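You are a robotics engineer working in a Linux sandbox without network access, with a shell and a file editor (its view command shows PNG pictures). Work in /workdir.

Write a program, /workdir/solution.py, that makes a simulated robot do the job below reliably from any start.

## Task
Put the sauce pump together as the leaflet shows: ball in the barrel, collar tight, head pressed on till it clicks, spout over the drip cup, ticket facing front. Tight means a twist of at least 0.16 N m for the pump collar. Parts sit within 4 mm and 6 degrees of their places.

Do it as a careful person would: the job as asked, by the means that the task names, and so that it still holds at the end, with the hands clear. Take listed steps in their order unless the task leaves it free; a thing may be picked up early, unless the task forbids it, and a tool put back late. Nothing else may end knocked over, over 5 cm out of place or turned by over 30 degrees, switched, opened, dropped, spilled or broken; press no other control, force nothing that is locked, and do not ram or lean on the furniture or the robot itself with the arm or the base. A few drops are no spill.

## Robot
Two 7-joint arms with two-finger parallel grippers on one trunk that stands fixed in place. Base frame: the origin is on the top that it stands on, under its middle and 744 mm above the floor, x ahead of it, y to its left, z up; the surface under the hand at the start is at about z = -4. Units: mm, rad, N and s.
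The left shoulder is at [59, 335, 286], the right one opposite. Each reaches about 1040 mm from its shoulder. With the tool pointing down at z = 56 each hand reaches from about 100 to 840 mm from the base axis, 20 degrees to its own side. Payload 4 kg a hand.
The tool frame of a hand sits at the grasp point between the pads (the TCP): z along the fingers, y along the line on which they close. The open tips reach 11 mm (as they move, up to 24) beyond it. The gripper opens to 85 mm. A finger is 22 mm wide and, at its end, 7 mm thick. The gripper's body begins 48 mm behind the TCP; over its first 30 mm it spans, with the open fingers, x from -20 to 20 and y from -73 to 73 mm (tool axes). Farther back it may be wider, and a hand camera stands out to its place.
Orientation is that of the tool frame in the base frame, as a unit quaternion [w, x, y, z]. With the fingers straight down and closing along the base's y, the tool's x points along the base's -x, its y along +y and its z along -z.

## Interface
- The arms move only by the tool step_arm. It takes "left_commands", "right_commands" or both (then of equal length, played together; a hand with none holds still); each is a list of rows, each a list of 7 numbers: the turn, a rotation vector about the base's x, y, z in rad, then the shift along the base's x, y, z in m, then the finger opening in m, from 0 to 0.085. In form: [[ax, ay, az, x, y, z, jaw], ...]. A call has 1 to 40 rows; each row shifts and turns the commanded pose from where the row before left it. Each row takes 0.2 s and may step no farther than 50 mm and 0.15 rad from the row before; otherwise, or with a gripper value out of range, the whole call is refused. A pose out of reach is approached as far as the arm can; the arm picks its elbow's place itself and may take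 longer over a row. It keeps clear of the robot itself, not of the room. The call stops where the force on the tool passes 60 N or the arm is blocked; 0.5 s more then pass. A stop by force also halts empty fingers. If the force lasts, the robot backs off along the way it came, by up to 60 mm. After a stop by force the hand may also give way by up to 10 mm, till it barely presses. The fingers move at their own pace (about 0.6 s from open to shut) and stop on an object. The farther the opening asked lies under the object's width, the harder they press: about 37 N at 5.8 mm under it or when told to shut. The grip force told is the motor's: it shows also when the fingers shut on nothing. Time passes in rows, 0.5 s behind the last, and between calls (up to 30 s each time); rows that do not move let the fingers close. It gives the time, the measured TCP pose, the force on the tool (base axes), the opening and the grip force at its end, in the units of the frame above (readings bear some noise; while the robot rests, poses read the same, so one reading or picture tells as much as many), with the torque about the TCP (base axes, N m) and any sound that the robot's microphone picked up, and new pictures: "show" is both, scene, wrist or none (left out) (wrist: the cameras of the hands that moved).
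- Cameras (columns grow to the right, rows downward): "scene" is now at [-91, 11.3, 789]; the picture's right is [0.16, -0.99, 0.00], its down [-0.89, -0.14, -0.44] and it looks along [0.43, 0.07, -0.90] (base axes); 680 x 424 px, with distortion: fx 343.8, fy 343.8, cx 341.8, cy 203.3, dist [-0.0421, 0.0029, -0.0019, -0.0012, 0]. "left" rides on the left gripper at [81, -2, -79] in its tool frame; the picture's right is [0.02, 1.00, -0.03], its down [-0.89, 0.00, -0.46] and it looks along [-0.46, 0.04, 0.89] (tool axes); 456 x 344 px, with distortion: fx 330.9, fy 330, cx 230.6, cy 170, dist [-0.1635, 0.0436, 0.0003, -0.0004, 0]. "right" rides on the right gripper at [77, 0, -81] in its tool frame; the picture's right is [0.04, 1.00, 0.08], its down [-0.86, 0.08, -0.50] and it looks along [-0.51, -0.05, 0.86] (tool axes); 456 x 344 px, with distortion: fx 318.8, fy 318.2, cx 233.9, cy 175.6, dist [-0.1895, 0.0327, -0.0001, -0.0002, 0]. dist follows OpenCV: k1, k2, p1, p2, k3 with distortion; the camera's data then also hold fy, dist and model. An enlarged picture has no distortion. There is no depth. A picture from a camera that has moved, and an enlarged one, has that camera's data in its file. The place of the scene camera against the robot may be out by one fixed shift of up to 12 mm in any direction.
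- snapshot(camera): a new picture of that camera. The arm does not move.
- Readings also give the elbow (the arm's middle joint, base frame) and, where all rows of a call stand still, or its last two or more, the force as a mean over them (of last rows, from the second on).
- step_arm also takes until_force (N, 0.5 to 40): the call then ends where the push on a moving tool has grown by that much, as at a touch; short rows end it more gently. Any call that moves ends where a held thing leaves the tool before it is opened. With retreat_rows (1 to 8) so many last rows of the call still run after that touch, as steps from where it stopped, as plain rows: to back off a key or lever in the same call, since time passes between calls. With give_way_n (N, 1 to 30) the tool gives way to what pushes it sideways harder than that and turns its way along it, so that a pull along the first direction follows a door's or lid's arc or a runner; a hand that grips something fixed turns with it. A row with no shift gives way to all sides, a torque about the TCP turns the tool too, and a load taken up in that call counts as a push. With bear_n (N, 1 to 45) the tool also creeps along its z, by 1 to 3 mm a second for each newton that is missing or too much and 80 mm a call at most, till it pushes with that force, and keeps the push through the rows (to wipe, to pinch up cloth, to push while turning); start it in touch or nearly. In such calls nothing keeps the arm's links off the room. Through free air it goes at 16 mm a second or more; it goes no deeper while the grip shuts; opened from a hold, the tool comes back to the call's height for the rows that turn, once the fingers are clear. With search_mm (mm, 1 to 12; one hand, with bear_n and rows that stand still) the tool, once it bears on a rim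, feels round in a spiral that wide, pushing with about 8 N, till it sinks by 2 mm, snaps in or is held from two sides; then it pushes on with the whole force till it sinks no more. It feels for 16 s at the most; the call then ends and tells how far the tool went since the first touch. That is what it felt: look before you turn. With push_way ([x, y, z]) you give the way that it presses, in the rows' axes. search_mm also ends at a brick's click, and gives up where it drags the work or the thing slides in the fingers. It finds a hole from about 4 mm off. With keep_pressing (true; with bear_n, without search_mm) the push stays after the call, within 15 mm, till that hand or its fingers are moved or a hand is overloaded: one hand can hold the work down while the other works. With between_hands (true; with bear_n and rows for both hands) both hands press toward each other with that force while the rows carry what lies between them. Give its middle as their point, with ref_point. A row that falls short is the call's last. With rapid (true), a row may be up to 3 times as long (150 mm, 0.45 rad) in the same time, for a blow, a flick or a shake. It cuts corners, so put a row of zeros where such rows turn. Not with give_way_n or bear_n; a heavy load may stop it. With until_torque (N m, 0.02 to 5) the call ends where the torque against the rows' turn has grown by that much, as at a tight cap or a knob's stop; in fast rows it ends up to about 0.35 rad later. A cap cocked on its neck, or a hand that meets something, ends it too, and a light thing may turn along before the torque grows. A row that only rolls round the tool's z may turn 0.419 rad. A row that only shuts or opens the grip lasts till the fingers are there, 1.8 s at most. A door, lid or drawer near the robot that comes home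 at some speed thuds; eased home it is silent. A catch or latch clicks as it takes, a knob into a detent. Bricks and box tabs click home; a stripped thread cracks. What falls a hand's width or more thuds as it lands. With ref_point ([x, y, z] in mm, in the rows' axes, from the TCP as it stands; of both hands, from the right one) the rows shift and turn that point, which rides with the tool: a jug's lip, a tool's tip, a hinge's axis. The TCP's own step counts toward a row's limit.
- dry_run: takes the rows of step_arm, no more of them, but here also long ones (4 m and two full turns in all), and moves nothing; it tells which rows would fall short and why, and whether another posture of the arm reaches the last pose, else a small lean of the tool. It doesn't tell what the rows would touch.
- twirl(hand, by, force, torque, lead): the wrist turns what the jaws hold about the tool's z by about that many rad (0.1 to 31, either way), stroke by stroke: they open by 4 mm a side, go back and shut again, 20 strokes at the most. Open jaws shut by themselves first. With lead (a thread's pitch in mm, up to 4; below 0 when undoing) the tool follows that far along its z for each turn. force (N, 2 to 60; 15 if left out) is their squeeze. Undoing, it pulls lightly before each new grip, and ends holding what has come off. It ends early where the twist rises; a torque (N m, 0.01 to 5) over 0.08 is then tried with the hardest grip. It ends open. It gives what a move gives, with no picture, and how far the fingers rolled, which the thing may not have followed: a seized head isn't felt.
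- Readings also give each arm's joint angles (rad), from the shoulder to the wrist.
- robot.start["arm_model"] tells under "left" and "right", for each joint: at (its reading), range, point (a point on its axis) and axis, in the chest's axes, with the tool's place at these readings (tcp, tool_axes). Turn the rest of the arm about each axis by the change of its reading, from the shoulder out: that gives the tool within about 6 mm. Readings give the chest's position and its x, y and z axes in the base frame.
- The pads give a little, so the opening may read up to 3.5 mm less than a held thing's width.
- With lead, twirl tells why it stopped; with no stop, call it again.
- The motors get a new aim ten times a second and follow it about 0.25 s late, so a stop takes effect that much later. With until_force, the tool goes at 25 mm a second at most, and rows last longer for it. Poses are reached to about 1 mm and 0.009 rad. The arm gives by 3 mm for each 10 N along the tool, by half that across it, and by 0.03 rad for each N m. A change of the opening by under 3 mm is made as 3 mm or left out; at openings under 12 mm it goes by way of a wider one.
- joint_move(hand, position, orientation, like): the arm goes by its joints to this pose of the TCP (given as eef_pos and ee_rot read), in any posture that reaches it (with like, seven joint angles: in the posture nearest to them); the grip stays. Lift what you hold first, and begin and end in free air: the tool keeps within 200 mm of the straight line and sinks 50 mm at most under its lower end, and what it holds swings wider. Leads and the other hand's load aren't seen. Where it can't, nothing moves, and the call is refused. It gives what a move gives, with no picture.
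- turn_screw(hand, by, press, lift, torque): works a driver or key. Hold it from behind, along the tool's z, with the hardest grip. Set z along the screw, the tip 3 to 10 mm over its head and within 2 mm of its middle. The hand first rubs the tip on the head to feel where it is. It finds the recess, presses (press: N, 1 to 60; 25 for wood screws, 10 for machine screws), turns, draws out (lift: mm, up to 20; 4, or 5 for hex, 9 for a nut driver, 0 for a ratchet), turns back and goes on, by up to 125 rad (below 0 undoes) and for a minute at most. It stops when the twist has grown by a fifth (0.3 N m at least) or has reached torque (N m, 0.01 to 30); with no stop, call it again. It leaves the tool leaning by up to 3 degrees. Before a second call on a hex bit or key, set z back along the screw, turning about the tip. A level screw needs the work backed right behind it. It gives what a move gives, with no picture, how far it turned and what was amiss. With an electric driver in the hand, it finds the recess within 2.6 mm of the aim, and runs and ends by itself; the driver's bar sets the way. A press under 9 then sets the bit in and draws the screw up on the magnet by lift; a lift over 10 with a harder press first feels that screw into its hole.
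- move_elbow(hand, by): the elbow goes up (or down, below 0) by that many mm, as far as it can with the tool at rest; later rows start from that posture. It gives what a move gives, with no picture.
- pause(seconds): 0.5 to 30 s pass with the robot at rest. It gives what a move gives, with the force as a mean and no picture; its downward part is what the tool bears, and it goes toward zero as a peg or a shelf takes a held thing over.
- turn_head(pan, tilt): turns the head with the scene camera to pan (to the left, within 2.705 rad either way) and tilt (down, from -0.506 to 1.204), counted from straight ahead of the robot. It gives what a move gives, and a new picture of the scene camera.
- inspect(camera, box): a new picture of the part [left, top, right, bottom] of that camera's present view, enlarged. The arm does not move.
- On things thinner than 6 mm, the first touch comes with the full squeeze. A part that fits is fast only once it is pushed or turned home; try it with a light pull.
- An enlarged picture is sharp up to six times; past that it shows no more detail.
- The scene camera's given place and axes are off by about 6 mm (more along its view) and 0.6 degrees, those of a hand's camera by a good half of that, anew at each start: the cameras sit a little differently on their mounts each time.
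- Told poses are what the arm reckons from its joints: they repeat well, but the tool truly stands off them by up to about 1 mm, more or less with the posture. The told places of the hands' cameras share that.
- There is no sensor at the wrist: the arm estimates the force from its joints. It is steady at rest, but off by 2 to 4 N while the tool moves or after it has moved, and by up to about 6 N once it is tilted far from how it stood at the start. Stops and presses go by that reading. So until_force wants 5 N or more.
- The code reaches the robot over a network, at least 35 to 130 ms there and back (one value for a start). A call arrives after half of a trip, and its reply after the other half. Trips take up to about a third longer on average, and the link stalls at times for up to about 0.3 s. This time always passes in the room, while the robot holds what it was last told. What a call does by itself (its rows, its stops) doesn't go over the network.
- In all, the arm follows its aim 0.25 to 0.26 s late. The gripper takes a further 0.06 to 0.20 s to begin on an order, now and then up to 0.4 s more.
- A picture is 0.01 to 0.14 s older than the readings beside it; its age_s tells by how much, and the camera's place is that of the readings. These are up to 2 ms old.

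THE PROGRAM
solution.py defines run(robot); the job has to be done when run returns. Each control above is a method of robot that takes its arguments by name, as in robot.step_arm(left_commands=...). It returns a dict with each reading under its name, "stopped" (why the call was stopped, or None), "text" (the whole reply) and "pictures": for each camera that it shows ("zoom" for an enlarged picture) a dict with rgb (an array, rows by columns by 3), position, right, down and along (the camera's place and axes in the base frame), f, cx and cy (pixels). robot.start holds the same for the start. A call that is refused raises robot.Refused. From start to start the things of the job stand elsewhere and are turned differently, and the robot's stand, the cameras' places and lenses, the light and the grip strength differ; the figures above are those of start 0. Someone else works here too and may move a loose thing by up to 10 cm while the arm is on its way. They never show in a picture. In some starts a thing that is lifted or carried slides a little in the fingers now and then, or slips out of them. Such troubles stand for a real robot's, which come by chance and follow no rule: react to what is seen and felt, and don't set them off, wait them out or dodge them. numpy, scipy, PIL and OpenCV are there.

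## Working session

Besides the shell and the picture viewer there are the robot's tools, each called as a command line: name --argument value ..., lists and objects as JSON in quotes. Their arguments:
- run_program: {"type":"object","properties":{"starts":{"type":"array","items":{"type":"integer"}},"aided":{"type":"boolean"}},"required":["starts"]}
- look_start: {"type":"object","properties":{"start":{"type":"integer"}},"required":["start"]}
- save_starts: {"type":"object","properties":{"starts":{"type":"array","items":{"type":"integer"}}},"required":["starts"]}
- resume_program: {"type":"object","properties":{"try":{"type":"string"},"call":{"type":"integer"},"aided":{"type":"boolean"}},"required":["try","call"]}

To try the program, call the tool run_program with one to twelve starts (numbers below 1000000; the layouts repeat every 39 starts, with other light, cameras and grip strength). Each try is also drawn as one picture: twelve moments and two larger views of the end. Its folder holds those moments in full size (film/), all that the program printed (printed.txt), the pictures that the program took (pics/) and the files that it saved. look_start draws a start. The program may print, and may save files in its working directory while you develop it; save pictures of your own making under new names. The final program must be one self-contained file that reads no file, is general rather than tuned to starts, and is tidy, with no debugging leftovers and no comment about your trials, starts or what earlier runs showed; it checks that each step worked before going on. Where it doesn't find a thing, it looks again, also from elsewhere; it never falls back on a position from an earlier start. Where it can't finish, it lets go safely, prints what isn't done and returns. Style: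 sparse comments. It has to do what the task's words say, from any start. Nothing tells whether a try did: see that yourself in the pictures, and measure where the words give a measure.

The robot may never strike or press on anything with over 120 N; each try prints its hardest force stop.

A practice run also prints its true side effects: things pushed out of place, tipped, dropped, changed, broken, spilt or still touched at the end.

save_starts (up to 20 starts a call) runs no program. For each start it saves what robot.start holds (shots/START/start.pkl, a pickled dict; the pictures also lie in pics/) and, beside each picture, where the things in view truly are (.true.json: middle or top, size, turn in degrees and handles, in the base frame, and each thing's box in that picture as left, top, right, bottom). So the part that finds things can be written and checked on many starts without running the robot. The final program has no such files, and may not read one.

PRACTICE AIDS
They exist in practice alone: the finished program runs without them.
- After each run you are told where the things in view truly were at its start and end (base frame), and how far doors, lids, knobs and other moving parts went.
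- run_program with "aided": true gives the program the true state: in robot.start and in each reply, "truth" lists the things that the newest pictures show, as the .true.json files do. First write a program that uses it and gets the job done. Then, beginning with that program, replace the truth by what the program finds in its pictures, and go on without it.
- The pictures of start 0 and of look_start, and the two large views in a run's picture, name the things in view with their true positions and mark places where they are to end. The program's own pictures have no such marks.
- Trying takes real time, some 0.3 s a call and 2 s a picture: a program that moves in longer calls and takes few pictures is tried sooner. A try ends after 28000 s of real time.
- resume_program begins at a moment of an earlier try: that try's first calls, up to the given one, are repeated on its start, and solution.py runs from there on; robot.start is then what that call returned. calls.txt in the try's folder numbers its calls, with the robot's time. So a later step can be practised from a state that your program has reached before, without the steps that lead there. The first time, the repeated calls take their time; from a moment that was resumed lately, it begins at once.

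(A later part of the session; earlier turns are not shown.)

```bash
cd /workdir && cat src/50_robot.py src/60_sight.py src/40_world.py
```

```text
# ---------------------------------------------------------------- the robot

class Trouble(Exception):
    """A step did not go as planned."""


class Arm:
    def __init__(self, rig, side):
        self.rig, self.side, self.sign = rig, side, 1 if side == "left" else -1
        self.lens = Lens(side, rig.readings["pictures"][side])
        self.mount = inverse(self.at) @ told_pose(self.lens.data)
        self.shoulder = np.array([60.0, 330.0 * self.sign, 286.0])
        self.aim, self.samples, self.jaw, self.load = self.at, 1, 85.0, None

    def reading(self, name):
        return np.array(self.rig.readings[f"{self.side}_{name}"])

    @property
    def at(self):
        rotation = Rotation.from_quat(np.roll(self.reading("ee_rot"), -1))
        return pose(self.reading("eef_pos"), rotation.as_matrix())

    @property
    def opening(self):
        return float(self.reading("opening"))

    @property
    def is_gripping(self):
        return self.opening > self.jaw + 1.2

    @property
    def held(self):
        return self.load.moved(self.at @ self.load.at)

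    def bodies(self):
        wrist, elbow = self.shoulder + self.wrist(self.at), self.reading("elbow")
        links = Body(self.side + " arm", [rod(self.shoulder, elbow, 54), rod(elbow, wrist, 48)])
        return [hand_model(self.side + " hand", self.opening).moved(self.at), links] + ([self.held] if self.load else [])

    def wrist(self, T):
        return T[:3, 3] - WRIST_TO_TCP * T[:3, 2] - self.shoulder

    def posture(self, T):
        """The wrist's azimuth, radius and height, the hand's roll from outward, and its tilt."""
        wrist, tilt = self.wrist(T), swing(-EZ, T[:3, 2])
        roll = wrap(heading(turn(-tilt) @ T[:3, 0]) - heading(wrist))
        return np.array([heading(wrist), norm(wrist[:2]), wrist[2], roll, *tilt[:2]])

    def pose_of(self, posture):
        azimuth, radius, height, roll, *tilt = posture
        R = turn([*tilt, 0]) @ turn(EZ * (azimuth + roll)) @ DOWN
        return pose(self.shoulder + radius * level(azimuth) + height * EZ + WRIST_TO_TCP * R[:, 2], R)

    def present_posture(self):
        posture, roll = self.posture(self.aim), -self.sign * self.reading("joint angles")[6]
        posture[3] = roll + wrap(posture[3] - roll)
        return posture

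    def within_reach(self, T):
        """The nearest pose at the same height that the wrist can take."""
        wrist = self.wrist(T)
        limits = np.sqrt(np.maximum(np.square(REACH) - wrist[2] ** 2, 200 ** 2))
        return shifted(T, level(heading(wrist)) * (np.clip(norm(wrist[:2]), *limits) - norm(wrist[:2])))

    def bend(self, T):
        """The angle between forearm and tool, with the elbow up."""
        wrist = self.wrist(T)
        span = norm(wrist)
        pitch = np.arcsin(wrist[2] / span) - np.arccos((FOREARM ** 2 + span ** 2 - UPPER_ARM ** 2) / (2 * FOREARM * span))
        return np.arccos((np.cos(pitch) * level(heading(wrist)) + np.sin(pitch) * EZ) @ T[:3, 2])

    def reaches(self, T):
        wrist = self.wrist(T)
        return REACH[0] < norm(wrist) < REACH[1] and norm(wrist[:2]) > 200 and 0.15 < self.bend(T) < 1.97

    def gaze(self, target, distance, roll, slant):
        """The tool pose that aims the camera at a point, rolled from outward and slanted from straight down."""
        R = turn(EZ * (heading(target - self.shoulder) + roll)) @ turn(EY * slant) @ DOWN
        R = R @ turn(swing(self.mount[:3, 2], EZ))
        camera = pose(R=R) @ self.mount @ self.lens.fix
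        return pose(target - camera[:3, 3] - distance * camera[:3, 2], R)

    def rows(self, poses, stride, twist=0.14):
        rows = []
        for a, b in zip([self.aim] + list(poses), poses):
            rotation, shift = rotvec_of(b[:3, :3] @ a[:3, :3].T), b[:3, 3] - a[:3, 3]
            count = int(max(norm(shift) / stride, norm(rotation) / twist)) + 1
            rows += [np.r_[rotation / count, shift / count / 1000, self.jaw / 1000].tolist()] * count
        return rows

    def can_follow(self, poses):
        rows = self.rows(poses, 1e3, 1.5)
        return "every row is in reach" in self.rig.call("dry_run", **{self.side + "_commands": rows})["text"]

    def follow(self, poses, stride=48.0, rest=0, **options):
        """Moves through the poses and keeps track of the commanded pose."""
        rows = self.rows(poses, stride) + [[0.0] * 6 + [self.jaw / 1000]] * rest
        start, goal = self.aim, poses[-1] if len(poses) else self.aim
        for first in range(0, len(rows), 40):
            reply = self.rig.call("step_arm", **{self.side + "_commands": rows[first:first + 40]}, **options)
            if reply["stopped"]:
                break
        miss = self.at[:3, 3] - goal[:3, 3]
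        if "row's line" in (reply["stopped"] or ""):
            way = unit(goal[:3, 3] - start[:3, 3])
            self.aim = shifted(goal, way * (miss @ way))
        elif reply["stopped"] or "bear_n" in options or not is_near(self.at, goal, 1.8, 0.02):
            self.aim, self.samples = self.at, 1
        elif len(poses) and not options:
            self.samples = min(self.samples + 1, 8)
            self.aim = shifted(goal, miss / self.samples)
        else:
            self.aim = goal
        return reply

    def move(self, poses, stride=48.0):
        """Moves through free air."""
        if not poses:
            return
        stopped = self.follow(poses, stride, rest=1)["stopped"]
        if not stopped and not is_near(self.aim, poses[-1], 1.8, 0.02) and is_near(self.at, poses[-1], 30, 0.1):
            stopped = self.follow(poses[-1:], stride, rest=1)["stopped"]
        if stopped or not is_near(self.at, poses[-1], 10, 0.06):
            raise Trouble(f"the {self.side} hand did not arrive ({stopped or 'out of reach'})")

    def jump(self, T):
        """Goes to a pose by the joints, into a posture far from their ends."""
        azimuth, _, _, roll, *_ = self.posture(T)
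        self.rig.call("joint_move", hand=self.side, position=T[:3, 3].tolist(),
                      orientation=np.roll(Rotation.from_matrix(T[:3, :3]).as_quat(), 1).tolist(),
                      like=[-self.sign * azimuth, 0.4, 0, 1.3, 0, 1.4, -self.sign * roll])
        self.aim, self.samples = self.at, 1

    def rise(self, height):
        self.move([shifted(self.aim, height * EZ)], stride=15)

    def set_jaw(self, jaw):
        self.jaw = float(jaw)
        self.follow([], rest=2)

    def lower(self, goal, force):
        """Goes to the goal or to a touch, and returns how far it stayed above the goal."""
        self.follow([goal], stride=5, until_force=force)
        return self.at[2, 3] - goal[2, 3]


class Rig:
    """The robot with its latest readings, arms and cameras."""

    def __init__(self, robot):
        self.robot, self.readings = robot, dict(robot.start)
        self.arms = [Arm(self, "left"), Arm(self, "right")]
        self.scene = Lens("scene", robot.start["pictures"]["scene"])
        self.lenses = [self.scene] + [arm.lens for arm in self.arms]
        self.head = told_pose(self.scene.data)
        self.fixtures = [MAST] + [Body(arm.side + " base", ARM_BASE, on(*arm.shoulder[:2])) for arm in self.arms]

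    def call(self, name, **arguments):
        try:
            reply = getattr(self.robot, name)(**arguments)
        except self.robot.Refused as refusal:
            raise Trouble(f"{name} was refused: {refusal}") from refusal
        self.readings.update(reply)
        return reply

    def bodies(self, besides=None):
        return self.fixtures + [body for arm in self.arms if arm is not besides for body in arm.bodies()]

    def turn_head(self, pan, tilt):
        self.head = told_pose(self.call("turn_head", pan=pan, tilt=tilt)["pictures"]["scene"])

    def viewpoint(self, lens):
        told = [arm.at @ arm.mount for arm in self.arms if arm.lens is lens] or [self.head]
        return told[0] @ lens.fix

    def enlarge(self, lens, low, high):
        box = np.r_[np.maximum(low, 0), np.minimum(high, lens.size)].tolist()
        return self.call("inspect", camera=lens.name, box=box)["pictures"]["zoom"]

    def close_up(self, lens, points, border):
        """A picture of some points with a border in mm, enlarged no more than is sharp."""
        at = self.viewpoint(lens)
        pixels, border = lens.pixels(at, points), border * lens.data["f"] / norm(points.mean(0) - at[:3, 3])
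        half = lens.size * np.clip(np.max((np.ptp(pixels, axis=0) + 2 * border) / lens.size), 1 / 6, 1) / 2
        middle = np.clip((pixels.min(0) + pixels.max(0)) / 2, half, lens.size - half)
        return self.enlarge(lens, middle - half, middle + half)

    def mosaic(self, lens, low, high, columns, rows):
        """One picture of a box, put together from enlarged tiles."""
        size = (high - low) / (columns, rows)
        tiles = [self.enlarge(lens, low + size * cell - 2, low + size * cell + size + 2)
                 for cell in itertools.product(range(columns), range(rows))]
        return stitched(self.enlarge(lens, low, high), tiles)


# ---------------------------------------------------------------- looking

def print_to_front(pictures, ticket):
    """Turns the ticket's frame so that its print faces along minus x."""
    vote = 0.0
    for picture in pictures:
        facing = unit(picture.eye - ticket.middle) @ ticket.at[:3, 0]
        face = ticket.point([(2 * np.sign(facing), y, z) for y in range(-20, 21, 2) for z in range(16, 39, 2)])
        pixels = picture.project(face)
        seen = picture.inside(pixels) & in_sight(face, picture.eye, picture.others(ticket))
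        if abs(facing) > 0.15 and seen.mean() > 0.3:
            light = sample(picture.image, pixels[seen])[:, 1]
            ink = np.mean(light < 0.7 * np.percentile(light, 85))
            log('ink',picture.lens.name,round(facing,2),round(seen.mean(),2),round(ink,2))
            vote += facing * seen.mean() * (ramp(ink, 0.03, 0.15) - 0.5)
    return ticket.moved(ticket.at @ upright(0, PI)) if vote > 0 else ticket


class Sight:
    """Finds and measures things with all three cameras."""

    SURE, LIKELY = 0.47, 0.3

    def __init__(self, rig, world, mover):
        self.rig, self.world, self.mover = rig, world, mover
        self.overview = None

    def survey(self):
        self.mover.park_all()
        lens = self.rig.scene
        corners = lens.pixels(self.rig.head, np.array([(x, y, z) for x, z in ((-90, 0), (780, 280)) for y in both(680)]))
        data = self.rig.mosaic(lens, np.maximum(corners.min(0), 0), np.minimum(corners.max(0), lens.size), 3, 4)
        self.overview = Picture(data, lens, self.rig.bodies())
        return self.overview

    def view(self, bodies, arm=None, border=10.0, lenses=None):
        """Close-ups of some bodies from each camera that sees them. The given arm's camera is trusted most."""
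        names, robot = [body.name for body in bodies], self.rig.bodies()
        screens = [body for body in robot + self.world.without() if body.name not in names]
        points, pictures = np.vstack([thinned(body.cloud, 200) for body in bodies]), []
        for lens in lenses or self.rig.lenses:
            at = self.rig.viewpoint(lens)
            seen = points[lens.covers(at, points) & in_sight(points, at[:3, 3], screens)]
            if len(seen) > 0.08 * len(points):
                picture = Picture(self.rig.close_up(lens, seen, border), lens, robot, names, seen.mean(0))
                picture.screens = screens + bodies
                if arm and lens is arm.lens:
                    picture.slack = 0.2
                pictures.append(picture)
        return pictures

    def agreement(self, pictures, body):
        """How well the pictures show a body where it is thought to be, from 0 to 1."""
        return weights_of(pictures, body) @ [picture.score(body, 0.5, True) for picture in pictures]

    def measure(self, body, arm=None, span=5.0):
        """The body's pose as the cameras see it now, how well they agree, and how many good views there were."""
        pictures = self.view([body], arm, span + 6)
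        if not pictures:
            return body, 0.0, 0
        if body.name == "spring":
            best = max(pictures, key=lambda picture: picture.share_seen(body) * picture.density(body.middle))
            phases = [body.moved(body.at @ upright(0, k * PI / 3)) for k in range(6)]
            body = max(phases, key=lambda phase: best.best_shift(phase, span, 0.4)[1])
        gap, frame = self.world.gap_under(body), pose(pictures[0].focus)
        rests = abs(gap) < 2.4 and body.foot < self.world.table + 15
        body = body.moved(shifted(body.at, -gap * rests * EZ))
        spin = 0.0 if is_upright(body) and not LOOKS[body.name].symmetry else 0.15
        sway, twist = spin * EZ, (0, 0, 0) if body.name == "ball" else (0.02, 0.02, 0.1)
        if body.name == "ticket" and is_upright(body):
            frame, sway, twist = upright(body.origin, body.yaw), 0.2 * EY, (0.02, 0.06, 0.05)
        body = best_place(pictures, body, frame, (span, span, 0 if rests else 9), sway)
        estimate = Estimate(body, (2, 2, 0.3 if rests else 2), twist, 0.01, frame)
        body = fit(pictures, [estimate], 1.0, 1.2)[0].resized(self.world.scale, pictures[0].focus)
        if body.name == "ticket":
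            body = print_to_front(pictures, body)
        return body, self.agreement(pictures, body), sum(picture.share_seen(body) > 0.4 for picture in pictures)

    def measure_held(self, arm, parent):
        """Measures how a part sits in the fingers, together with the thing that is to take it."""
        frame = arm.at @ on(0, 0, fingertip(arm.opening) - 8)
        others, turns = [self.world[parent]] if parent else [], arm.load.name != "ball"
        pictures = self.view([arm.held] + others, arm, 14)
        held = best_place(pictures, arm.held, frame, (10, 0, 12), EY * 0.35 * turns)
        estimates = [Estimate(held, (2, 0.4, 2), np.multiply((0.01, 0.03, 0.02), turns), 0.002, frame)]
        estimates += [Estimate(body, (1, 1, 0.5), (0.003, 0.003, 0.01), 0.001, pose(body.middle)) for body in others]
        held, *others = fit(pictures, estimates, 1.0, 1.2)
        if self.agreement(pictures, held) < self.LIKELY:
            raise Trouble(f"the {held.name} is not seen in the fingers")
        arm.load = held.moved(inverse(arm.at) @ held.at)
        for body in others:
            self.world.put(body)

    def point_camera(self, target, distance, slant, screens=()):
        rolls = np.linspace(-2.4, 2.4, 9)
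        options = [(arm, arm.gaze(target, distance, roll, slant)) for arm in self.rig.arms for roll in rolls]
        clear = [(arm, T) for arm, T in options if in_sight(target[None], (T @ arm.mount)[:3, 3], screens)[0]]
        return self.mover.visit(clear if len(clear) > 3 else options, 85.0)[0]

    def look_down_on(self, body):
        slant = 0.3 if body.name == "spring" else 0.0
        return self.measure(body, self.point_camera(body.middle, 290, slant, self.world.without(body.name)))
< truncated lines 298-302 >
...     picture, = self.view([barrel], arm, lenses=[arm.lens])

        def light(radius, z):
            return np.median(sample(picture.image, picture.project(barrel.point(circle(48) * radius + EZ * z))))

        rings = {"ball": (4.5, 70), "spring": (9, 109)}
        return [name for name, ring in rings.items() if light(*ring) > 0.2 * light(16, 116)]

    def update(self, body, least=LIKELY):
        """Measures a thing where it is expected. Returns whether it is there."""
        body, score, _ = self.measure(body, self.mover.busy)
        if score >= least:
            self.world.put(body)
        return score >= least

    def refresh(self, name):
        """Measures a thing again, and searches for it if it is not where it was."""
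        if name in self.world.bodies:
            body, score, views = self.measure(self.world[name], self.mover.busy)
            if score < self.LIKELY or not views:
                body, score, views = self.look_down_on(self.world[name])
            if score >= self.LIKELY:
                self.world.put(body)
                return body
        return self.search(name)

    def search(self, name):
        self.find([name])
        if name not in self.world.bodies:
            raise Trouble(f"the {name} is nowhere to be seen")
        return self.world[name]

    def check(self, names):
        """Makes sure that things still lie where they lay, as far as a camera sees them."""
        moved = []
        for body in [self.world[name] for name in names if name in self.world.bodies]:
            scores = []
            for lens in self.rig.lenses:
                if not scores or max(scores) < self.LIKELY:
                    scores += [picture.best_shift(body, 3, 0.5, True)[1] for picture in self.view([body], lenses=[lens])
                               if picture.share_seen(body) > 0.7]
            if scores and max(scores) < self.LIKELY:
                moved.append(body.name)
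        for name in moved:
            self.refresh(name)

    def calibrate(self):
        """Corrects all cameras by the finger pads and by the stand seen from several sides."""
        self.rig.turn_head(0.0, 1.02)
        self.world.map_table(self.survey())
        score, stand = (self.world.matches(self.overview, "stand", 0 * EZ, 0) + [(0, None)])[0]
        if score < self.LIKELY:
            raise Trouble("the stand is not in sight")
        self.world.put(stand)
        self.world.find_obstacles(self.overview)
        pictures, pads = self.view([stand], border=30), []
        for arm in self.rig.arms:
            hand = pad_model(arm.side + " hand", arm.opening, arm.at)
            pads.append(Estimate(hand, 0.1, 0.001, 0))
            for side in (1, -1):
                pad = hand.point([(x, side * y, z) for x in both(11) for y in (42, 50) for z in (-26, 11)])
                pictures.append(Picture(self.rig.close_up(arm.lens, pad, 9), arm.lens, [hand], [hand.name], pad.mean(0)))
                pictures[-1].slack = 0.05
            for distance, roll, slant in ((330, 1.6, 0.5), (480, 0.0, 0.15), (330, -1.6, 0.5)):
                with suppress(Trouble):
                    self.mover.travel(arm, arm.within_reach(arm.gaze(stand.middle, distance, roll * arm.sign, slant)))
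                    pictures += self.view([stand], arm, 30, [arm.lens])
            self.mover.park(arm)
        for span, width in ((24, 3.0), (3, 1.0)):
            estimate = Estimate(stand, 20, (0.002, 0.002, 0.1), 0.03)
            stand = fit(pictures, [estimate] + pads, span, width, lenses=self.rig.lenses)[0]
        if self.agreement([p for p in pictures if p.shows(stand)], stand) < self.LIKELY:
            raise Trouble("the cameras do not agree on the stand")
        self.world.put(stand.moved(upright(stand.origin, stand.yaw)))
        self.world.table, self.world.scale = stand.origin[2], stand.scale
        self.world.map_table(self.overview)
        self.world.find_obstacles(self.overview)

    def search_pictures(self):
        """The scene camera's overview, then views from the hands into the well and all over the table."""
        yield self.survey()
        well = self.world["stand"].origin
        places = [well] + [np.array([x, y * side, 0]) for x, y in ((160, 480), (400, 330), (130, 130)) for side in (1, -1)]
        for place in places:
            with suppress(Trouble):
                lens = self.point_camera(place, 430, 0.1 if place is well else 0.35).lens
                yield Picture(self.rig.mosaic(lens, np.zeros(2), 1.0 * lens.size, 2, 2), lens, self.rig.bodies())

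    def recognise(self, picture, name):
        """Looks for a thing in a picture, upright first, and checks the likely places from all sides."""
        best = 0.0, None
        for lying in [0 * EZ] + LOOKS[name].lying:
            matches = self.world.matches(picture, name, lying)
            for score, guess in matches[:3]:
                if score > max(0.17, 0.55 * matches[0][0]):
                    body, score, views = self.measure(guess)
                    if score > max(best[0], self.LIKELY) and (views < 2 or score < self.SURE):
                        with suppress(Trouble):
                            body, score, views = self.look_down_on(body)
                    if views and score > best[0] and body.foot > self.world.table - 4:
                        best = score, body
            if best[0] > self.SURE:
                break
        return best

    def find(self, names):
        """Searches for things anew, till it is sure of each or has looked everywhere."""
        doubtful = {name: (self.LIKELY + 0.05, None) for name in names}
        for name in names:
            self.world.bodies.pop(name, None)
        for picture in self.search_pictures():
            for name in list(doubtful):
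                score, body = self.recognise(picture, name)
                if score > self.SURE:
                    self.world.put(body)
                    del doubtful[name]
                elif score > doubtful[name][0]:
                    doubtful[name] = score, body
            if not doubtful:
                break
        for _, body in doubtful.values():
            if body:
                self.world.put(body)


# ---------------------------------------------------------------- what stands on the table

CELL = 2.0
GRID = np.stack(np.meshgrid(np.arange(-160, 1000, CELL), np.arange(-800, 900, CELL), [0.0], indexing="ij"), -1)[:, :, 0]


def cells(points):
    index = np.round((points[..., :2] - GRID[0, 0, :2]) / CELL).astype(int)
    return tuple(np.clip(index, 0, np.array(GRID.shape[:2]) - 1).T)


def peaks(chart, spacing, least):
    """Grid points at the highest values of a chart, best first and some way apart."""
    skip = max(int(spacing / CELL / 5), 1)
    values, points = chart[::skip, ::skip].ravel(), GRID[::skip, ::skip].reshape(-1, 3)
    order = np.argsort(-values)[:np.sum(values > least)]
    points = points[order]
    while len(points):
        yield points[0]
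        points = points[np.abs(points - points[0]).max(1) > spacing]


class World:
    def __init__(self):
        self.table, self.scale, self.bodies = -5.0, 1.0, {}
        self.margin = None

    def __getitem__(self, name):
        return self.bodies[name]

    def put(self, body):
        self.bodies[body.name] = body

    def without(self, *names):
        return [body for body in self.bodies.values() if body.name not in names]

    def chart(self, picture, paint, height, weight=1):
        pixels = picture.project(GRID + EZ * (self.table + height))
        return sample(picture.paint(paint) * weight, pixels) * picture.inside(pixels)

    def map_table(self, picture):
        """Charts how far each place lies inside the table's edge."""
        mask = (self.chart(picture, "table", 0) > 0.5).astype(np.uint8)
        mask = cv2.morphologyEx(mask, cv2.MORPH_OPEN, np.ones((21, 21)))
        cv2.fillConvexPoly(mask, cv2.convexHull(cv2.findNonZero(mask)), 1)
        self.margin = CELL * (cv2.distanceTransform(mask, cv2.DIST_L2, 3) - cv2.distanceTransform(1 - mask, cv2.DIST_L2, 3))

    def silhouette(self, picture, votes, name, shape, yaws, give):
        """The upright box that covers the most votes in the picture, and the share that vote for it."""
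        sums, corners = np.cumsum(cv2.blur(votes, (5, 5)), 1), Body(name, shape(1)).corners
        heat = cv2.blur(cv2.blur(votes[::4, ::4], (40, 40)), (20, 20))
        seed = picture.on_level(4.0 * np.array(cv2.minMaxLoc(heat)[3]), self.table + 100) - 100 * EZ
        run = np.linspace(0.01, 0.99, 50)[:, None, None]

        def placed(values):
            sizes = 1 + np.sin(values[3:]) * (0.1, give)
            return upright(seed + 60 * np.r_[values[:2], 0], values[2] / 2), *sizes

        def covered(values):
            at, scale, stretch = placed(values)
            pixels = picture.project(apply(at, corners * scale * (1, 1, stretch)))
            hull = cv2.convexHull(pixels.astype(np.float32))[:, 0]
            sides = np.roll(hull, -1, 0) - hull
            return sample(sums, hull + run * sides).mean(0) @ sides[:, 1], cv2.contourArea(hull)

        def climb(start):
            options = dict(initial_simplex=start + 0.6 * np.eye(6, 5), xatol=0.02, fatol=50)
            return minimize(lambda values: -covered(values)[0], start, method="Nelder-Mead", options=options)

        best = climb(min((climb(np.array([0, 0, 2 * yaw, 0, 0])) for yaw in yaws), key=lambda r: r.fun).x).x
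        at, scale, stretch = placed(best)
        return Body(name, shape(stretch), at, scale), np.divide(*covered(best))

    def find_obstacles(self, picture):
        """Finds the cartons and the leaflet."""
        paper, brown, table = (picture.paint(paint) for paint in ("paper", "brown", "table"))
        shown, over_table = np.pad(np.ones_like(paper)[4:-4, 4:-4], 4), np.zeros_like(paper)
        for body in picture.robot + [self["stand"]]:
            picture.blank(shown, body, 4)
        rim = picture.project(GRID[np.abs(self.margin - 4) < 2] + EZ * self.table)
        cv2.fillConvexPoly(over_table, cv2.convexHull(rim.astype(np.int32)), 1)
        votes = shown * (paper * over_table - table - brown)
        votes[int(picture.project(self["stand"].point((-120, 0, 0)))[1]):] = 0
        self.put(self.silhouette(picture, votes, "leaflet", leaflet_shape, self["stand"].yaw + np.r_[-0.2, 0.2], 0)[0])
        self.put(Body("leaflet foot", LEAFLET_FOOT, self["leaflet"].at, self["leaflet"].scale))
        picture.blank(shown, self["leaflet"])
        votes = brown - shown * (paper + table)
        for number in range(3):
            carton, share = self.silhouette(picture, votes, f"carton {number}", carton_shape, np.arange(6) * PI / 6, 0.18)
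            picture.blank(votes, carton, 8)
            if share > 0.2:
                self.put(carton.moved(carton.at, 1.06 * carton.scale))

    def gap_under(self, body):
        """How far a body's foot is above what lies under its middle."""
        drop = ray_lengths(self.without(body.name), body.middle, -EZ[None])[0]
        return body.foot - max(body.middle[2] - drop, self.table)

    def free_spots(self, picture, radius, name):
        """Bare places on the table, first those that are roomy and near to both arms."""
        bare = cv2.medianBlur((self.chart(picture, "table", 0) > 0.5).astype(np.uint8), 5)
        for body in self.without(name):
            bare[cells(body.cloud)] = 0
        room = CELL * cv2.distanceTransform(bare, cv2.DIST_L2, 3)
        merit = (room > radius) * (1000 + 3 * np.minimum(room, radius + 40) - norm(GRID - (300, 0, 0)))
        return [spot + EZ * self.table for spot in itertools.islice(peaks(merit, 70, 0), 10)]

    def overlaps(self, body, others):
        points = body.skin(max(body.reach / 6, 4))
        points += unit(body.middle - points) * min(0.25 * body.reach, 12)
        return any(np.mean(other.distance(points[points[:, 2] > self.table + 7]) < 0) > 0.1 for other in others
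                   if norm(other.middle - body.middle) < other.reach + body.reach)

    def spots(self, picture, name, height):
        """Points at a height over the table where the picture shows a thing's paint, best first."""
        looks, unexplained = LOOKS[name], np.ones(picture.size[::-1], np.float32)
        for body in picture.screens:
            if looks.radius > 10 or body.name not in ("stand", "board"):
                picture.blank(unexplained, body)
        chart = self.chart(picture, looks.paint, height, 0.5 + unexplained / 2) * (self.margin > 0)
        chart = cv2.GaussianBlur(chart, (0, 0), 0.6 * looks.radius / CELL)
        if name == "stand":
            chart = ramp(chart, 0.6, 0.9) * cv2.blur(self.chart(picture, "table", 0), (181, 181))
        spots = np.array(list(itertools.islice(peaks(chart, looks.span, 0.2), 600))).reshape(-1, 3)
        spots = spots + EZ * (self.table + height)
        return spots[in_sight(spots, picture.eye, picture.screens, 25)]

    def matches(self, picture, name, lying, floor=2.0):
        """Likely poses of a thing that lies in a given way, as (score, body), best first."""
        looks, body = LOOKS[name], Body(name, SHAPES[name], pose(R=turn(lying)), self.scale)
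        picture.screens = picture.robot + self.without(name)
        anchor = body.point(looks.anchor)
        symmetry = looks.symmetry if abs(body.axis[2]) > 0.99 else 1
        arc = 2 * PI * norm((body.corners - anchor)[:, :2]).max() / (2.2 * looks.step)
        yaws = np.linspace(0, 2 * PI / symmetry, int(arc / symmetry), endpoint=False) if symmetry else np.zeros(1)
        if name == "stand":
            yaws = yaws[np.abs(wrap(yaws)) < 1.4]
        guesses = []
        for spot in self.spots(picture, name, anchor[2] - body.corners[:, 2].min() + floor)[:max(150 // len(yaws), 6)]:
            tries = [body.moved(upright(spot, yaw) @ shifted(body.at, -anchor)) for yaw in yaws]
            found = [(*picture.best_shift(b, looks.span, looks.step, True), b) for b in tries]
            shift, score, best = max(found, key=lambda entry: entry[1])
            way = picture.on_level(picture.project(spot) + shift, spot[2]) - spot
            guesses.append((score, best.moved(shifted(best.at, way))))
        results = []
        for _, body in sorted(guesses, key=lambda entry: -entry[0])[:8]:
            estimate = Estimate(body, (20, 20, 2), (0, 0, 0.2), 0.02 if name == "stand" else 0.005)
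            body, = fit([picture], [estimate], 2 * looks.step, 1.3 * looks.step, looks.step / 4)
            picture.offset = np.zeros(3)
            if not self.overlaps(body, picture.others(body)):
                score = picture.score(body, looks.step / 2, True) * min(1, picture.share_seen(body) / 0.7) ** 0.5
                results.append((score, body))
        results.sort(key=lambda entry: -entry[0])
        return [(score, body) for rank, (score, body) in enumerate(results)
                if all(norm(body.middle - better.middle) > 8 for _, better in results[:rank])]
```

```bash
cd /workdir && cat hooks.py o.sh ap.sh st.py mv.py
```

```text
import pickle,time,os,traceback
np.set_printoptions(precision=1,suppress=True,linewidth=170)
NM={'square sauce pot':'pot','sauce pot lid':'lid','pump barrel':'barrel','valve ball':'ball','pump spring':'spring','pump plunger':'plunger','drip cup':'cup','oyster sauce ticket':'ticket','pump collar':'collar','pump head':'head','ticket rest':'rest','draining board':'board','leaflet':'leaflet'}
_H=dict(t0=time.time(),t=0,calls=0,n=0,truth={})
def log(*a): print(f"[{_H['calls']} {_H['t']:.0f}s {time.time()-_H['t0']:.0f}r]",*a,file=open('o.txt','a'))
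_call=Rig.call
def _c(self,name,**k):
    r=_call(self,name,**k); _H['calls']+=1; _H['t']=r.get('t',_H['t']); _H['rig']=self
    t=r.get('truth',[]); t=t['things'] if isinstance(t,dict) else t
    for x in t:
        if x['name'] in NM: _H['truth'][NM[x['name']]]=x
    o={a:b for a,b in k.items() if 'commands' not in a}
    if name=='dry_run' and 'every row is in reach' not in r['text']: log('DRY',r['text'][:400].replace('\n',' '))
    if name in('step_arm','twirl') and (r.get('stopped') or r.get('heard') or o):
        s='left' if 'left_commands' in k or k.get('hand')=='left' else 'right'
        log(' ',name,s,o,'pos',r[s+'_eef_pos'],'F',r[s+'_force'],'open',r[s+'_opening'],'stop:',(r.get('stopped') or '')[:70],'heard:',r.get('heard'))
    print(_H['calls'],name,o,r['text'] if name!='inspect' else '',file=open('texts.txt','a'))
    return r
Rig.call=_c
def _overlay(pic,bodies,text=''):
    im=cv2.cvtColor(np.clip(pic.image,0,255).astype(np.uint8),cv2.COLOR_RGB2BGR)
    for b in bodies:
        if pic.shows(b):
            for p in pic.outline(b)[1]: cv2.circle(im,tuple(np.round(p*16).astype(int).tolist()),10,(0,255,0),-1,cv2.LINE_AA,4)
    k=344/im.shape[0]; im=cv2.resize(im,(int(im.shape[1]*k),344),interpolation=cv2.INTER_AREA); w=im.shape[1]; im=im[:,max(w//2-228,0):w//2+228].copy()
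    cv2.putText(im,text,(2,14),0,0.5,(0,0,0),3);cv2.putText(im,text,(2,14),0,0.5,(0,255,255),1)
    return im
def _dump(f,pictures,bodies):
    B=lambda b:(b.name,b.at,b.scale)
    pickle.dump(([dict({k:v for k,v in p.__dict__.items() if k not in('_maps','rules','robot')},image=cv2.imencode('.png',p.image.astype(np.uint8))[1],lens=(p.lens.name,p.lens.fix),screens=[B(b) for b in p.screens]) for p in pictures],[B(b) for b in bodies],{k:v for k,v in _H['rig'].readings.items() if k not in('pictures','arm_model')}),open(f,'wb'))
_fit=fit
def fit(pictures,estimates,*a,**k):
    if k.get('lenses') and not os.path.exists('cal.pkl'): _dump('cal.pkl',pictures,[e.body for e in estimates])
    return _fit(pictures,estimates,*a,**k)
_plan=plan_transfer
def plan_transfer(mover,body,seat):
    t=time.time(); p=_plan(mover,body,seat)
    log('plan',body.name,f'{time.time()-t:.1f}r',*((p.arm.side,f'cost {p.cost:.1f} grip {p.grip.cost:.1f} tilt {np.degrees(np.arccos(-p.pick[2,2])):.0f} roll {p.arm.posture(p.pick)[3]:.1f}') if p else ('NONE',)))
    return p
_agree=Sight.agreement
def _a(self,pictures,body):
    s=_agree(self,pictures,body); _H['n']+=1; t=_H['truth'].get(body.name); os.makedirs('m',exist_ok=True)
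    d=[f'{p.lens.name[0]}{p.score(body,0.5,True):.2f}/{p.score(body,0.5):.2f}@{p.share_seen(body):.1f}' for p in pictures]
    c=(body.cloud.min(0)+body.cloud.max(0))/2
    log(f"m{_H['n']} {body.name} {s:.2f}",*d,'at',c,f'tilt {np.degrees(np.arccos(min(body.axis[2],1))):.1f}',*(('err',c-t['centre']) if t else ()))
    if pictures:
        cv2.imwrite(f"m/{_H['n']}.jpg",np.hstack([_overlay(p,[b for b in p.screens if p.subjects and b.name in p.subjects],f"{_H['n']} {body.name} {x}") for p,x in zip(pictures,d)]))
        _dump(f"m/{_H['n']}.pkl",pictures,[body])
    return s
Sight.agreement=_a
import sys,types,glob
def _reg():
    m=types.ModuleType(Job.__module__); m.__dict__.update(Job.prepare.__globals__); sys.modules[Job.__module__]=m
Picture.__getstate__=lambda s:dict({k:v for k,v in s.__dict__.items() if k!='rules'},_maps={},image=cv2.imencode('.png',s.image.astype(np.uint8))[1])
Picture.__setstate__=lambda s,d:s.__dict__.update(d,image=cv2.imdecode(d['image'],1).astype(np.float32))
Rig.__getstate__=lambda s:dict(s.__dict__,robot=None,readings={k:v for k,v in s.readings.items() if k!='pictures'})
_install=Job.install
def _i(self,step):
    _reg(); log('STEP',step.part); pickle.dump((self,_H['calls']),open(f'state_{step.part}.pkl','wb')); return _install(self,step)
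Job.install=_i
_init=Job.__init__; _prepare=Job.prepare
_RESUME=open('/workdir/resume.txt').read().strip() if os.path.exists('/workdir/resume.txt') else ''
def _in(self,robot):
    if _RESUME and robot.start.get('t',1)>0:
        _reg(); j,_H['calls']=pickle.load(open(_RESUME,'rb')); self.__dict__.update(j.__dict__); self.rig.robot=robot; self.resumed=True
    else: _init(self,robot)
Job.__init__=_in
Job.prepare=lambda s:None if hasattr(s,'resumed') else _prepare(s)

import builtins
def print(*a,**k):
    if 'file' not in k: log('PRINT',*a)
    builtins.print(*a,**k)
#!/bin/bash
# o.sh RUN START [from-pattern]
f=$(ls -d /workdir/runs/$1*_start$2 | tail -1)/o.txt
sed -n "/${3:-.}/,\$p" $f | sed -E 's/ at \[[^]]*\]//; s/\/-?[0-9.]+@/@/g; s/ +/ /g; s/\[ /\[/g; s/heard: None//; s/step_arm //; s/until_force/uf/; s/stop: stopped in row [0-9]+ .[a-z]+ hand.: the force on the tool changed by as m?u?c?h?/TOUCH/' | cut -c1-${W:-170}
#!/bin/bash
# apply edit script from stdin, then dev build
cd /workdir && python3 -c "import sys; from ed import *; exec(sys.stdin.read())" && python3 build.py hooks.py "$@" && python3 -m pyflakes solution.py 2>/dev/null | grep -v -E "redefinition|imported but|unable" ; python3 -c "import ast;ast.parse(open('/workdir/solution.py').read())"
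# load a pickled Job state offline
import sys,types,pickle,build,time
def load(f):
    m=types.ModuleType('<run_path>'); sys.modules['<run_path>']=m
    exec(compile(build.text(['/workdir/hooks.py']).replace("file=open('o.txt','a')","file=sys.stdout"),'sol','exec'),m.__dict__)
    return m,pickle.load(open(f,'rb'))[0]
import sys,glob,cv2,numpy as np
# mv.py RUN:START:n,n,.. ...
ims=[];k=0.8
for a in sys.argv[1:]:
    if a.startswith('k='): k=float(a[2:]); continue
    r,s,ns=a.split(':'); d=sorted(glob.glob(f'/workdir/runs/{int(r):03d}*_start{s}'))[-1]
    for n in ns.split(','):
        im=cv2.imread(f'{d}/m/{n}.jpg'); ims.append(cv2.resize(im,None,fx=k,fy=k,interpolation=cv2.INTER_AREA))
W=int(1370*k)*(2 if k<0.7 else 1); rows=[[]]
for im in ims:
    if sum(i.shape[1] for i in rows[-1])+im.shape[1]>W and rows[-1]: rows.append([])
    rows[-1].append(im)
rows=[np.hstack(r) for r in rows]; W=max(r.shape[1] for r in rows)
cv2.imwrite('/workdir/v/a.png',np.vstack([np.pad(r,((0,0),(0,W-r.shape[1]),(0,0))) for r in rows]))
```

```bash
cd /workdir && ls runs | tail -12; W=150 ./o.sh 028 3 "STEP lid" | head -60
```

```text
026_start1
026_start2
026_start3
026_start4
026_start5
026_start7
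028_start2
028_start3
028_start4
028_start5
028_start6
028_start7
[139 129s 184r] STEP lid
[139 129s 184r] miss lid 233.6 -98.2 10.2
[148 129s 191r] plan lid 0.1r right cost 3.8 grip 0.9 tilt 12 roll -0.0
[152 139s 197r] PRINT Trouble with the lid: there is no clear way for the right hand.
[152 139s 197r] miss lid 233.6 -98.2 10.2
[160 139s 202r] plan lid 0.2r left cost 4.6 grip 2.7 tilt 24 roll -0.1
[166 146s 210r] m23 lid 0.02 s0.00@0.7 l0.01@1.0 r0.08@0.7 tilt 0.4 err [56.8 -25.6 0.6]
[173 154s 217r] m24 lid 0.00 s0.00@0.9 l-0.03@1.0 r0.09@0.7 tilt 2.0 err [59.2 -24.6 -0.3]
[191 159s 232r] m25 lid 0.83 s0.91@0.3 l0.87@1.0 r0.77@1.0 tilt 0.2 err [-0.3 0.7 0.4]
[193 159s 233r] m26 lid 0.29 s0.33@0.7 r0.24@0.7 tilt 1.1 err [131.6 -325.7 -2.1]
[193 159s 234r] plan lid 0.2r left cost 6.6 grip 2.8 tilt 24 roll -0.1
[199 169s 241r] m27 lid 0.80 s0.84@0.2 l0.82@1.0 r0.77@1.0 tilt 0.1 err [-0.9 -0.1 0.3]
[201 172s 243r] left {'uf': 8.0} pos [166.0, 413.6, 37.1] F [2.1, 0.2, 1.3] open 53.2 stop: 
[208 182s 260r] m28 lid 0.17 s0.36@0.8 l0.13@1.0 r0.03@0.8 tilt 5.2 err [-0.4 0.1 -13.5]
[208 182s 260r] PRINT Trouble with the lid: the lid is not seen in the fingers.
[213 186s 266r] m29 lid 0.18 s0.36@0.8 l0.14@1.0 r0.05@0.8 tilt 5.1 err [-0.4 0.2 -13.5]
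[213 186s 266r] PRINT Trouble with the lid: the lid is not seen in the fingers.
[218 189s 271r] m30 lid 0.17 s0.33@0.8 l0.10@1.0 r0.09@0.8 tilt 8.1 err [0.1 -0.9 -16. ]
[218 189s 272r] PRINT Trouble with the lid: the lid is not seen in the fingers.
[223 192s 278r] m31 lid 0.18 s0.37@0.8 l0.13@1.0 r0.03@0.8 tilt 4.9 err [-0.4 0.1 -13.3]
[223 192s 278r] PRINT Trouble with the lid: the lid is not seen in the fingers.
[228 195s 285r] m32 lid 0.17 s0.35@0.8 l0.13@1.0 r0.02@0.8 tilt 4.9 err [-0.4 0.1 -13.3]
[228 195s 285r] PRINT Trouble with the lid: the lid is not seen in the fingers.
[229 197s 287r] PRINT Stopped because the lid could not be put in its place. Not done: lid, barrel, ball, spring, plunger, collar, head, cup, ticket.
[234 202s 298r] m33 lid 0.82 s0.86@0.5 l0.79@0.9 r0.85@0.8 tilt 19.1 err [2.8 2.7 -5.7]
[239 205s 304r] m34 lid 0.78 s0.86@0.6 l0.74@0.9 r0.79@0.8 tilt 0.3 err [0.3 0.2 0.4]
[243 207s 308r] m35 lid 0.78 s0.84@0.6 l0.74@0.9 r0.80@0.8 tilt 0.2 err [1.3 1.4 0.6]
[247 209s 312r] m36 lid 0.77 s0.85@0.6 l0.72@0.9 r0.79@0.8 tilt 0.4 err [1.1 0.5 0.1]
[249 212s 316r] left {'uf': 6.0} pos [281.0, -318.4, 35.2] F [2.5, -3.1, 5.9] open 37.6 stop: 
```

```bash
cd /workdir && W=170 ./o.sh 028 4 "STEP plunger" | head -70
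```

```text
[303 279s 375r] STEP plunger
[303 279s 375r] miss plunger 395.9 -121.9 0.1
[307 279s 378r] plan plunger 0.0r right cost 0.8 grip 0.0 tilt 0 roll 0.2
[313 286s 384r] m33 plunger 0.64 s0.65@0.7 l0.48@1.0 r0.70@1.0 tilt 0.1 err [-0.3 -0.4 0.3]
[315 290s 386r] right {'uf': 8.0} pos [290.7, -535.0, 51.7] F [-0.5, -0.2, 0.0] open 24.8 stop: 
[322 297s 397r] m34 plunger 0.49 s0.46@0.8 l0.61@0.6 r0.48@0.9 tilt 0.2 err [-0.1 -0.8 0.2]
[326 299s 401r] m35 plunger 0.50 s0.47@0.8 l0.62@0.5 r0.49@0.9 tilt 0.3 err [-0.4 0.1 -0.2]
[328 303s 407r] right {'uf': 20} pos [383.1, -148.6, 179.3] F [-1.3, -3.0, 12.5] open 10.8 stop: 
[332 304s 412r] m36 plunger 0.39 s0.44@0.5 l0.38@0.2 r0.36@0.7 tilt 4.3 err [-0.5 0.2 3.7]
[338 309s 421r] m37 plunger 0.51 s0.51@0.8 l0.42@0.6 r0.54@0.8 tilt 0.2 err [0.5 -0.2 0.9]
[338 309s 421r] miss plunger 1.2 -0.1 0.2
[338 309s 421r] STEP collar
[338 309s 421r] miss collar 247.8 -113.9 0.2
[342 309s 423r] plan collar 0.2r left cost 3.7 grip 0.0 tilt 0 roll 1.1
[346 317s 428r] PRINT Trouble with the collar: there is no clear way for the left hand.
[346 317s 428r] miss collar 247.8 -113.9 0.2
[349 317s 430r] plan collar 0.2r left cost 3.8 grip 0.9 tilt 12 roll -0.5
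[356 328s 439r] m38 collar 0.88 s0.83@0.3 l0.88@1.0 r0.88@1.0 tilt 0.6 err [0.8 0.5 0.9]
[358 331s 442r] left {'uf': 8.0} pos [206.5, -317.7, 36.0] F [0.0, -0.8, 1.1] open 62.3 stop: 
[365 338s 452r] m39 collar 0.78 s0.77@0.3 l0.83@1.0 r0.69@0.9 tilt 0.5 err [0.2 0.3 -0.4]
[367 343s 461r] left {'uf': 6} pos [384.2, -146.7, 160.9] F [-0.2, -1.2, 1.4] open 48.8 TOUCH 
[372 346s 469r] m40 collar 0.53 s0.78@0.4 l0.54@1.0 r0.48@0.9 tilt 0.3 err [0.8 0.4 0. ]
[376 348s 474r] m41 collar 0.53 s0.82@0.4 l0.53@1.0 r0.50@0.9 tilt 0.2 err [0.7 0.3 -0.1]
[378 354s 487r] left {'uf': 6} pos [387.8, -146.3, 166.4] F [0.1, -0.9, -0.3] open 48.8 TOUCH 
[379 371s 538r] left {'bear_n': 10, 'search_mm': 3, 'push_way': [0, 0, -1]} pos [388.8, -147.8, 163.3] F [-2.8, 2.2, 9.6] open 48.8 stop: 
[380 372s 541r] left {'uf': 6} pos [389.0, -148.0, 163.0] F [-0.8, -0.6, 0.8] open 49.2 TOUCH 
[385 374s 552r] m42 collar 0.51 s0.82@0.3 l0.50@1.0 r0.47@0.9 tilt 1.9 err [0.3 -0.1 0.3]
[389 376s 558r] m43 collar 0.52 s0.80@0.4 l0.51@1.0 r0.49@0.9 tilt 0.3 err [0.5 0. 0.1]
[391 382s 572r] left {'uf': 6} pos [389.3, -146.1, 165.3] F [0.2, -1.1, 0.2] open 49.2 TOUCH 
[392 386s 585r] left {'bear_n': 14, 'search_mm': 3, 'push_way': [0, 0, -1]} pos [385.1, -145.4, 158.6] F [0.2, -0.3, 1.7] open 48.8 stop: stopped in row 2 (left hand): it
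[393 387s 588r] left {'uf': 6} pos [385.5, -146.3, 158.6] F [0.7, -0.4, 1.6] open 48.8 TOUCH 
[394 388s 591r] PRINT Trouble with the collar: the collar does not go in.
[400 393s 609r] m44 collar 0.58 s0.68@0.3 l0.54@1.0 r0.73@0.6 tilt 0.8 err [0.4 -0.3 0.2]
[402 399s 623r] left {'uf': 6} pos [384.5, -146.4, 163.9] F [-0.9, 0.2, 1.3] open 48.8 TOUCH 
[407 401s 632r] m45 collar 0.58 s0.65@0.3 l0.54@1.0 r0.75@0.6 tilt 0.7 err [0.3 0.5 0.8]
[411 403s 638r] m46 collar 0.59 s0.65@0.4 l0.54@1.0 r0.76@0.6 tilt 0.1 err [0.3 0.5 0.9]
[413 408s 653r] left {'uf': 6} pos [385.9, -144.4, 163.7] F [-0.4, 0.0, 2.0] open 48.8 TOUCH 
[414 426s 713r] left {'bear_n': 10, 'search_mm': 3, 'push_way': [0, 0, -1]} pos [387.9, -143.0, 161.5] F [-0.2, 1.0, 6.3] open 48.8 stop: 
[415 427s 716r] left {'uf': 6} pos [387.2, -143.2, 159.6] F [-0.2, -1.1, 0.4] open 49.2 TOUCH 
[421 430s 729r] m47 collar 0.51 s0.63@0.3 l0.46@1.0 r0.70@0.6 tilt 3.9 err [0.3 0.8 -0.2]
[425 432s 735r] m48 collar 0.49 s0.42@0.6 l0.45@1.0 r0.72@0.6 tilt 0.7 err [0.4 -0.3 -0.4]
[427 438s 750r] left {'uf': 6} pos [385.5, -144.4, 160.5] F [0.3, -0.3, 0.9] open 48.8 TOUCH 
[428 455s 805r] left {'bear_n': 14, 'search_mm': 3, 'push_way': [0, 0, -1]} pos [383.8, -144.0, 156.1] F [-4.4, -6.1, 6.6] open 47.1 stop: 
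[429 456s 809r] left {'uf': 6} pos [383.6, -144.5, 155.8] F [-0.7, -1.2, 0.3] open 47.1 TOUCH 
[434 458s 814r] m49 collar 0.71 s0.61@0.8 l0.75@0.8 r0.73@0.7 tilt 0.4 err [0.1 -0.5 0.6]
[434 458s 814r] miss collar 1.5 11.2 0.4
[437 458s 816r] plan collar 0.4r left cost 1.9 grip 0.0 tilt 0 roll -0.6
[444 464s 822r] m50 collar 0.73 s0.61@0.5 l0.78@0.7 r0.71@0.7 tilt 0.4 err [0. -0.4 -0.3]
[446 468s 824r] left {'uf': 8.0} pos [383.7, -145.6, 158.1] F [-0.3, -0.8, 0.8] open 62.8 stop: 
[453 473s 841r] m51 collar 0.49 s0.87@0.3 l0.48@1.0 r0.45@0.9 tilt 0.3 err [0.7 -0.3 0.5]
[457 474s 847r] m52 collar 0.49 s0.85@0.3 l0.47@1.0 r0.47@0.9 tilt 0.3 err [0.9 -0.5 0.1]
[459 480s 861r] left {'uf': 6} pos [388.2, -146.5, 163.8] F [-0.3, 0.9, 0.5] open 47.1 TOUCH 
[464 482s 870r] m53 collar 0.49 s0.86@0.3 l0.46@1.0 r0.47@0.9 tilt 0.5 err [0.1 -0.2 0.6]
[466 488s 885r] left {'uf': 6} pos [388.2, -145.6, 163.9] F [0.0, 0.5, -0.3] open 47.1 TOUCH 
[467 505s 952r] left {'bear_n': 10, 'search_mm': 3, 'push_way': [0, 0, -1]} pos [384.4, -146.2, 163.6] F [0.9, -2.1, 6.6] open 47.1 stop: 
[468 506s 956r] left {'uf': 6} pos [384.1, -145.2, 163.6] F [0.1, 0.9, 0.3] open 47.1 TOUCH 
[473 509s 966r] m54 collar 0.49 s0.84@0.3 l0.47@1.0 r0.46@0.8 tilt 0.5 err [0.9 -0.2 0.7]
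[475 514s 979r] left {'uf': 6} pos [388.0, -145.0, 163.8] F [-0.1, 0.3, 1.2] open 47.1 TOUCH 
[476 531s 1042r] left {'bear_n': 14, 'search_mm': 3, 'push_way': [0, 0, -1]} pos [385.1, -145.0, 163.1] F [0.2, -3.2, 6.6] open 47.1 stop: 
[477 532s 1045r] left {'uf': 6} pos [384.8, -144.0, 163.3] F [-0.6, -1.0, 0.4] open 47.1 TOUCH 
[478 533s 1047r] PRINT Trouble with the collar: the collar does not go in.
[484 536s 1059r] m55 collar 0.50 s0.85@0.3 l0.46@1.0 r0.50@0.8 tilt 0.8 err [-0.3 0.1 0.4]
[486 542s 1073r] left {'uf': 6} pos [388.0, -145.7, 163.3] F [-0.3, -0.2, 1.3] open 47.1 TOUCH 
[491 544s 1083r] m56 collar 0.50 s0.85@0.3 l0.47@1.0 r0.51@0.8 tilt 0.2 err [0.3 0. 0.2]
[493 550s 1096r] left {'uf': 6} pos [387.4, -144.9, 163.1] F [0.2, 0.0, 1.9] open 47.1 TOUCH 
[494 567s 1158r] left {'bear_n': 10, 'search_mm': 3, 'push_way': [0, 0, -1]} pos [384.2, -145.4, 162.5] F [1.3, -2.0, 7.0] open 47.1 stop: 
[495 568s 1161r] left {'uf': 6} pos [383.6, -144.5, 162.3] F [0.9, -0.8, 0.8] open 47.1 TOUCH 
[500 570s 1170r] m57 collar 0.51 s0.86@0.3 l0.49@1.0 r0.48@0.8 tilt 0.4 err [0.6 0.3 -0.8]
[502 576s 1183r] left {'uf': 6} pos [387.2, -144.0, 163.3] F [-0.3, -1.0, -0.1] open 47.1 TOUCH 
[503 593s 1246r] left {'bear_n': 14, 'search_mm': 3, 'push_way': [0, 0, -1]} pos [384.6, -145.8, 162.1] F [1.2, -2.3, 8.0] open 47.1 stop: 
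```

```bash
cd /workdir && python3 mv.py 28:3:28,33 28:4:39,40
```

```text
(no output)
```

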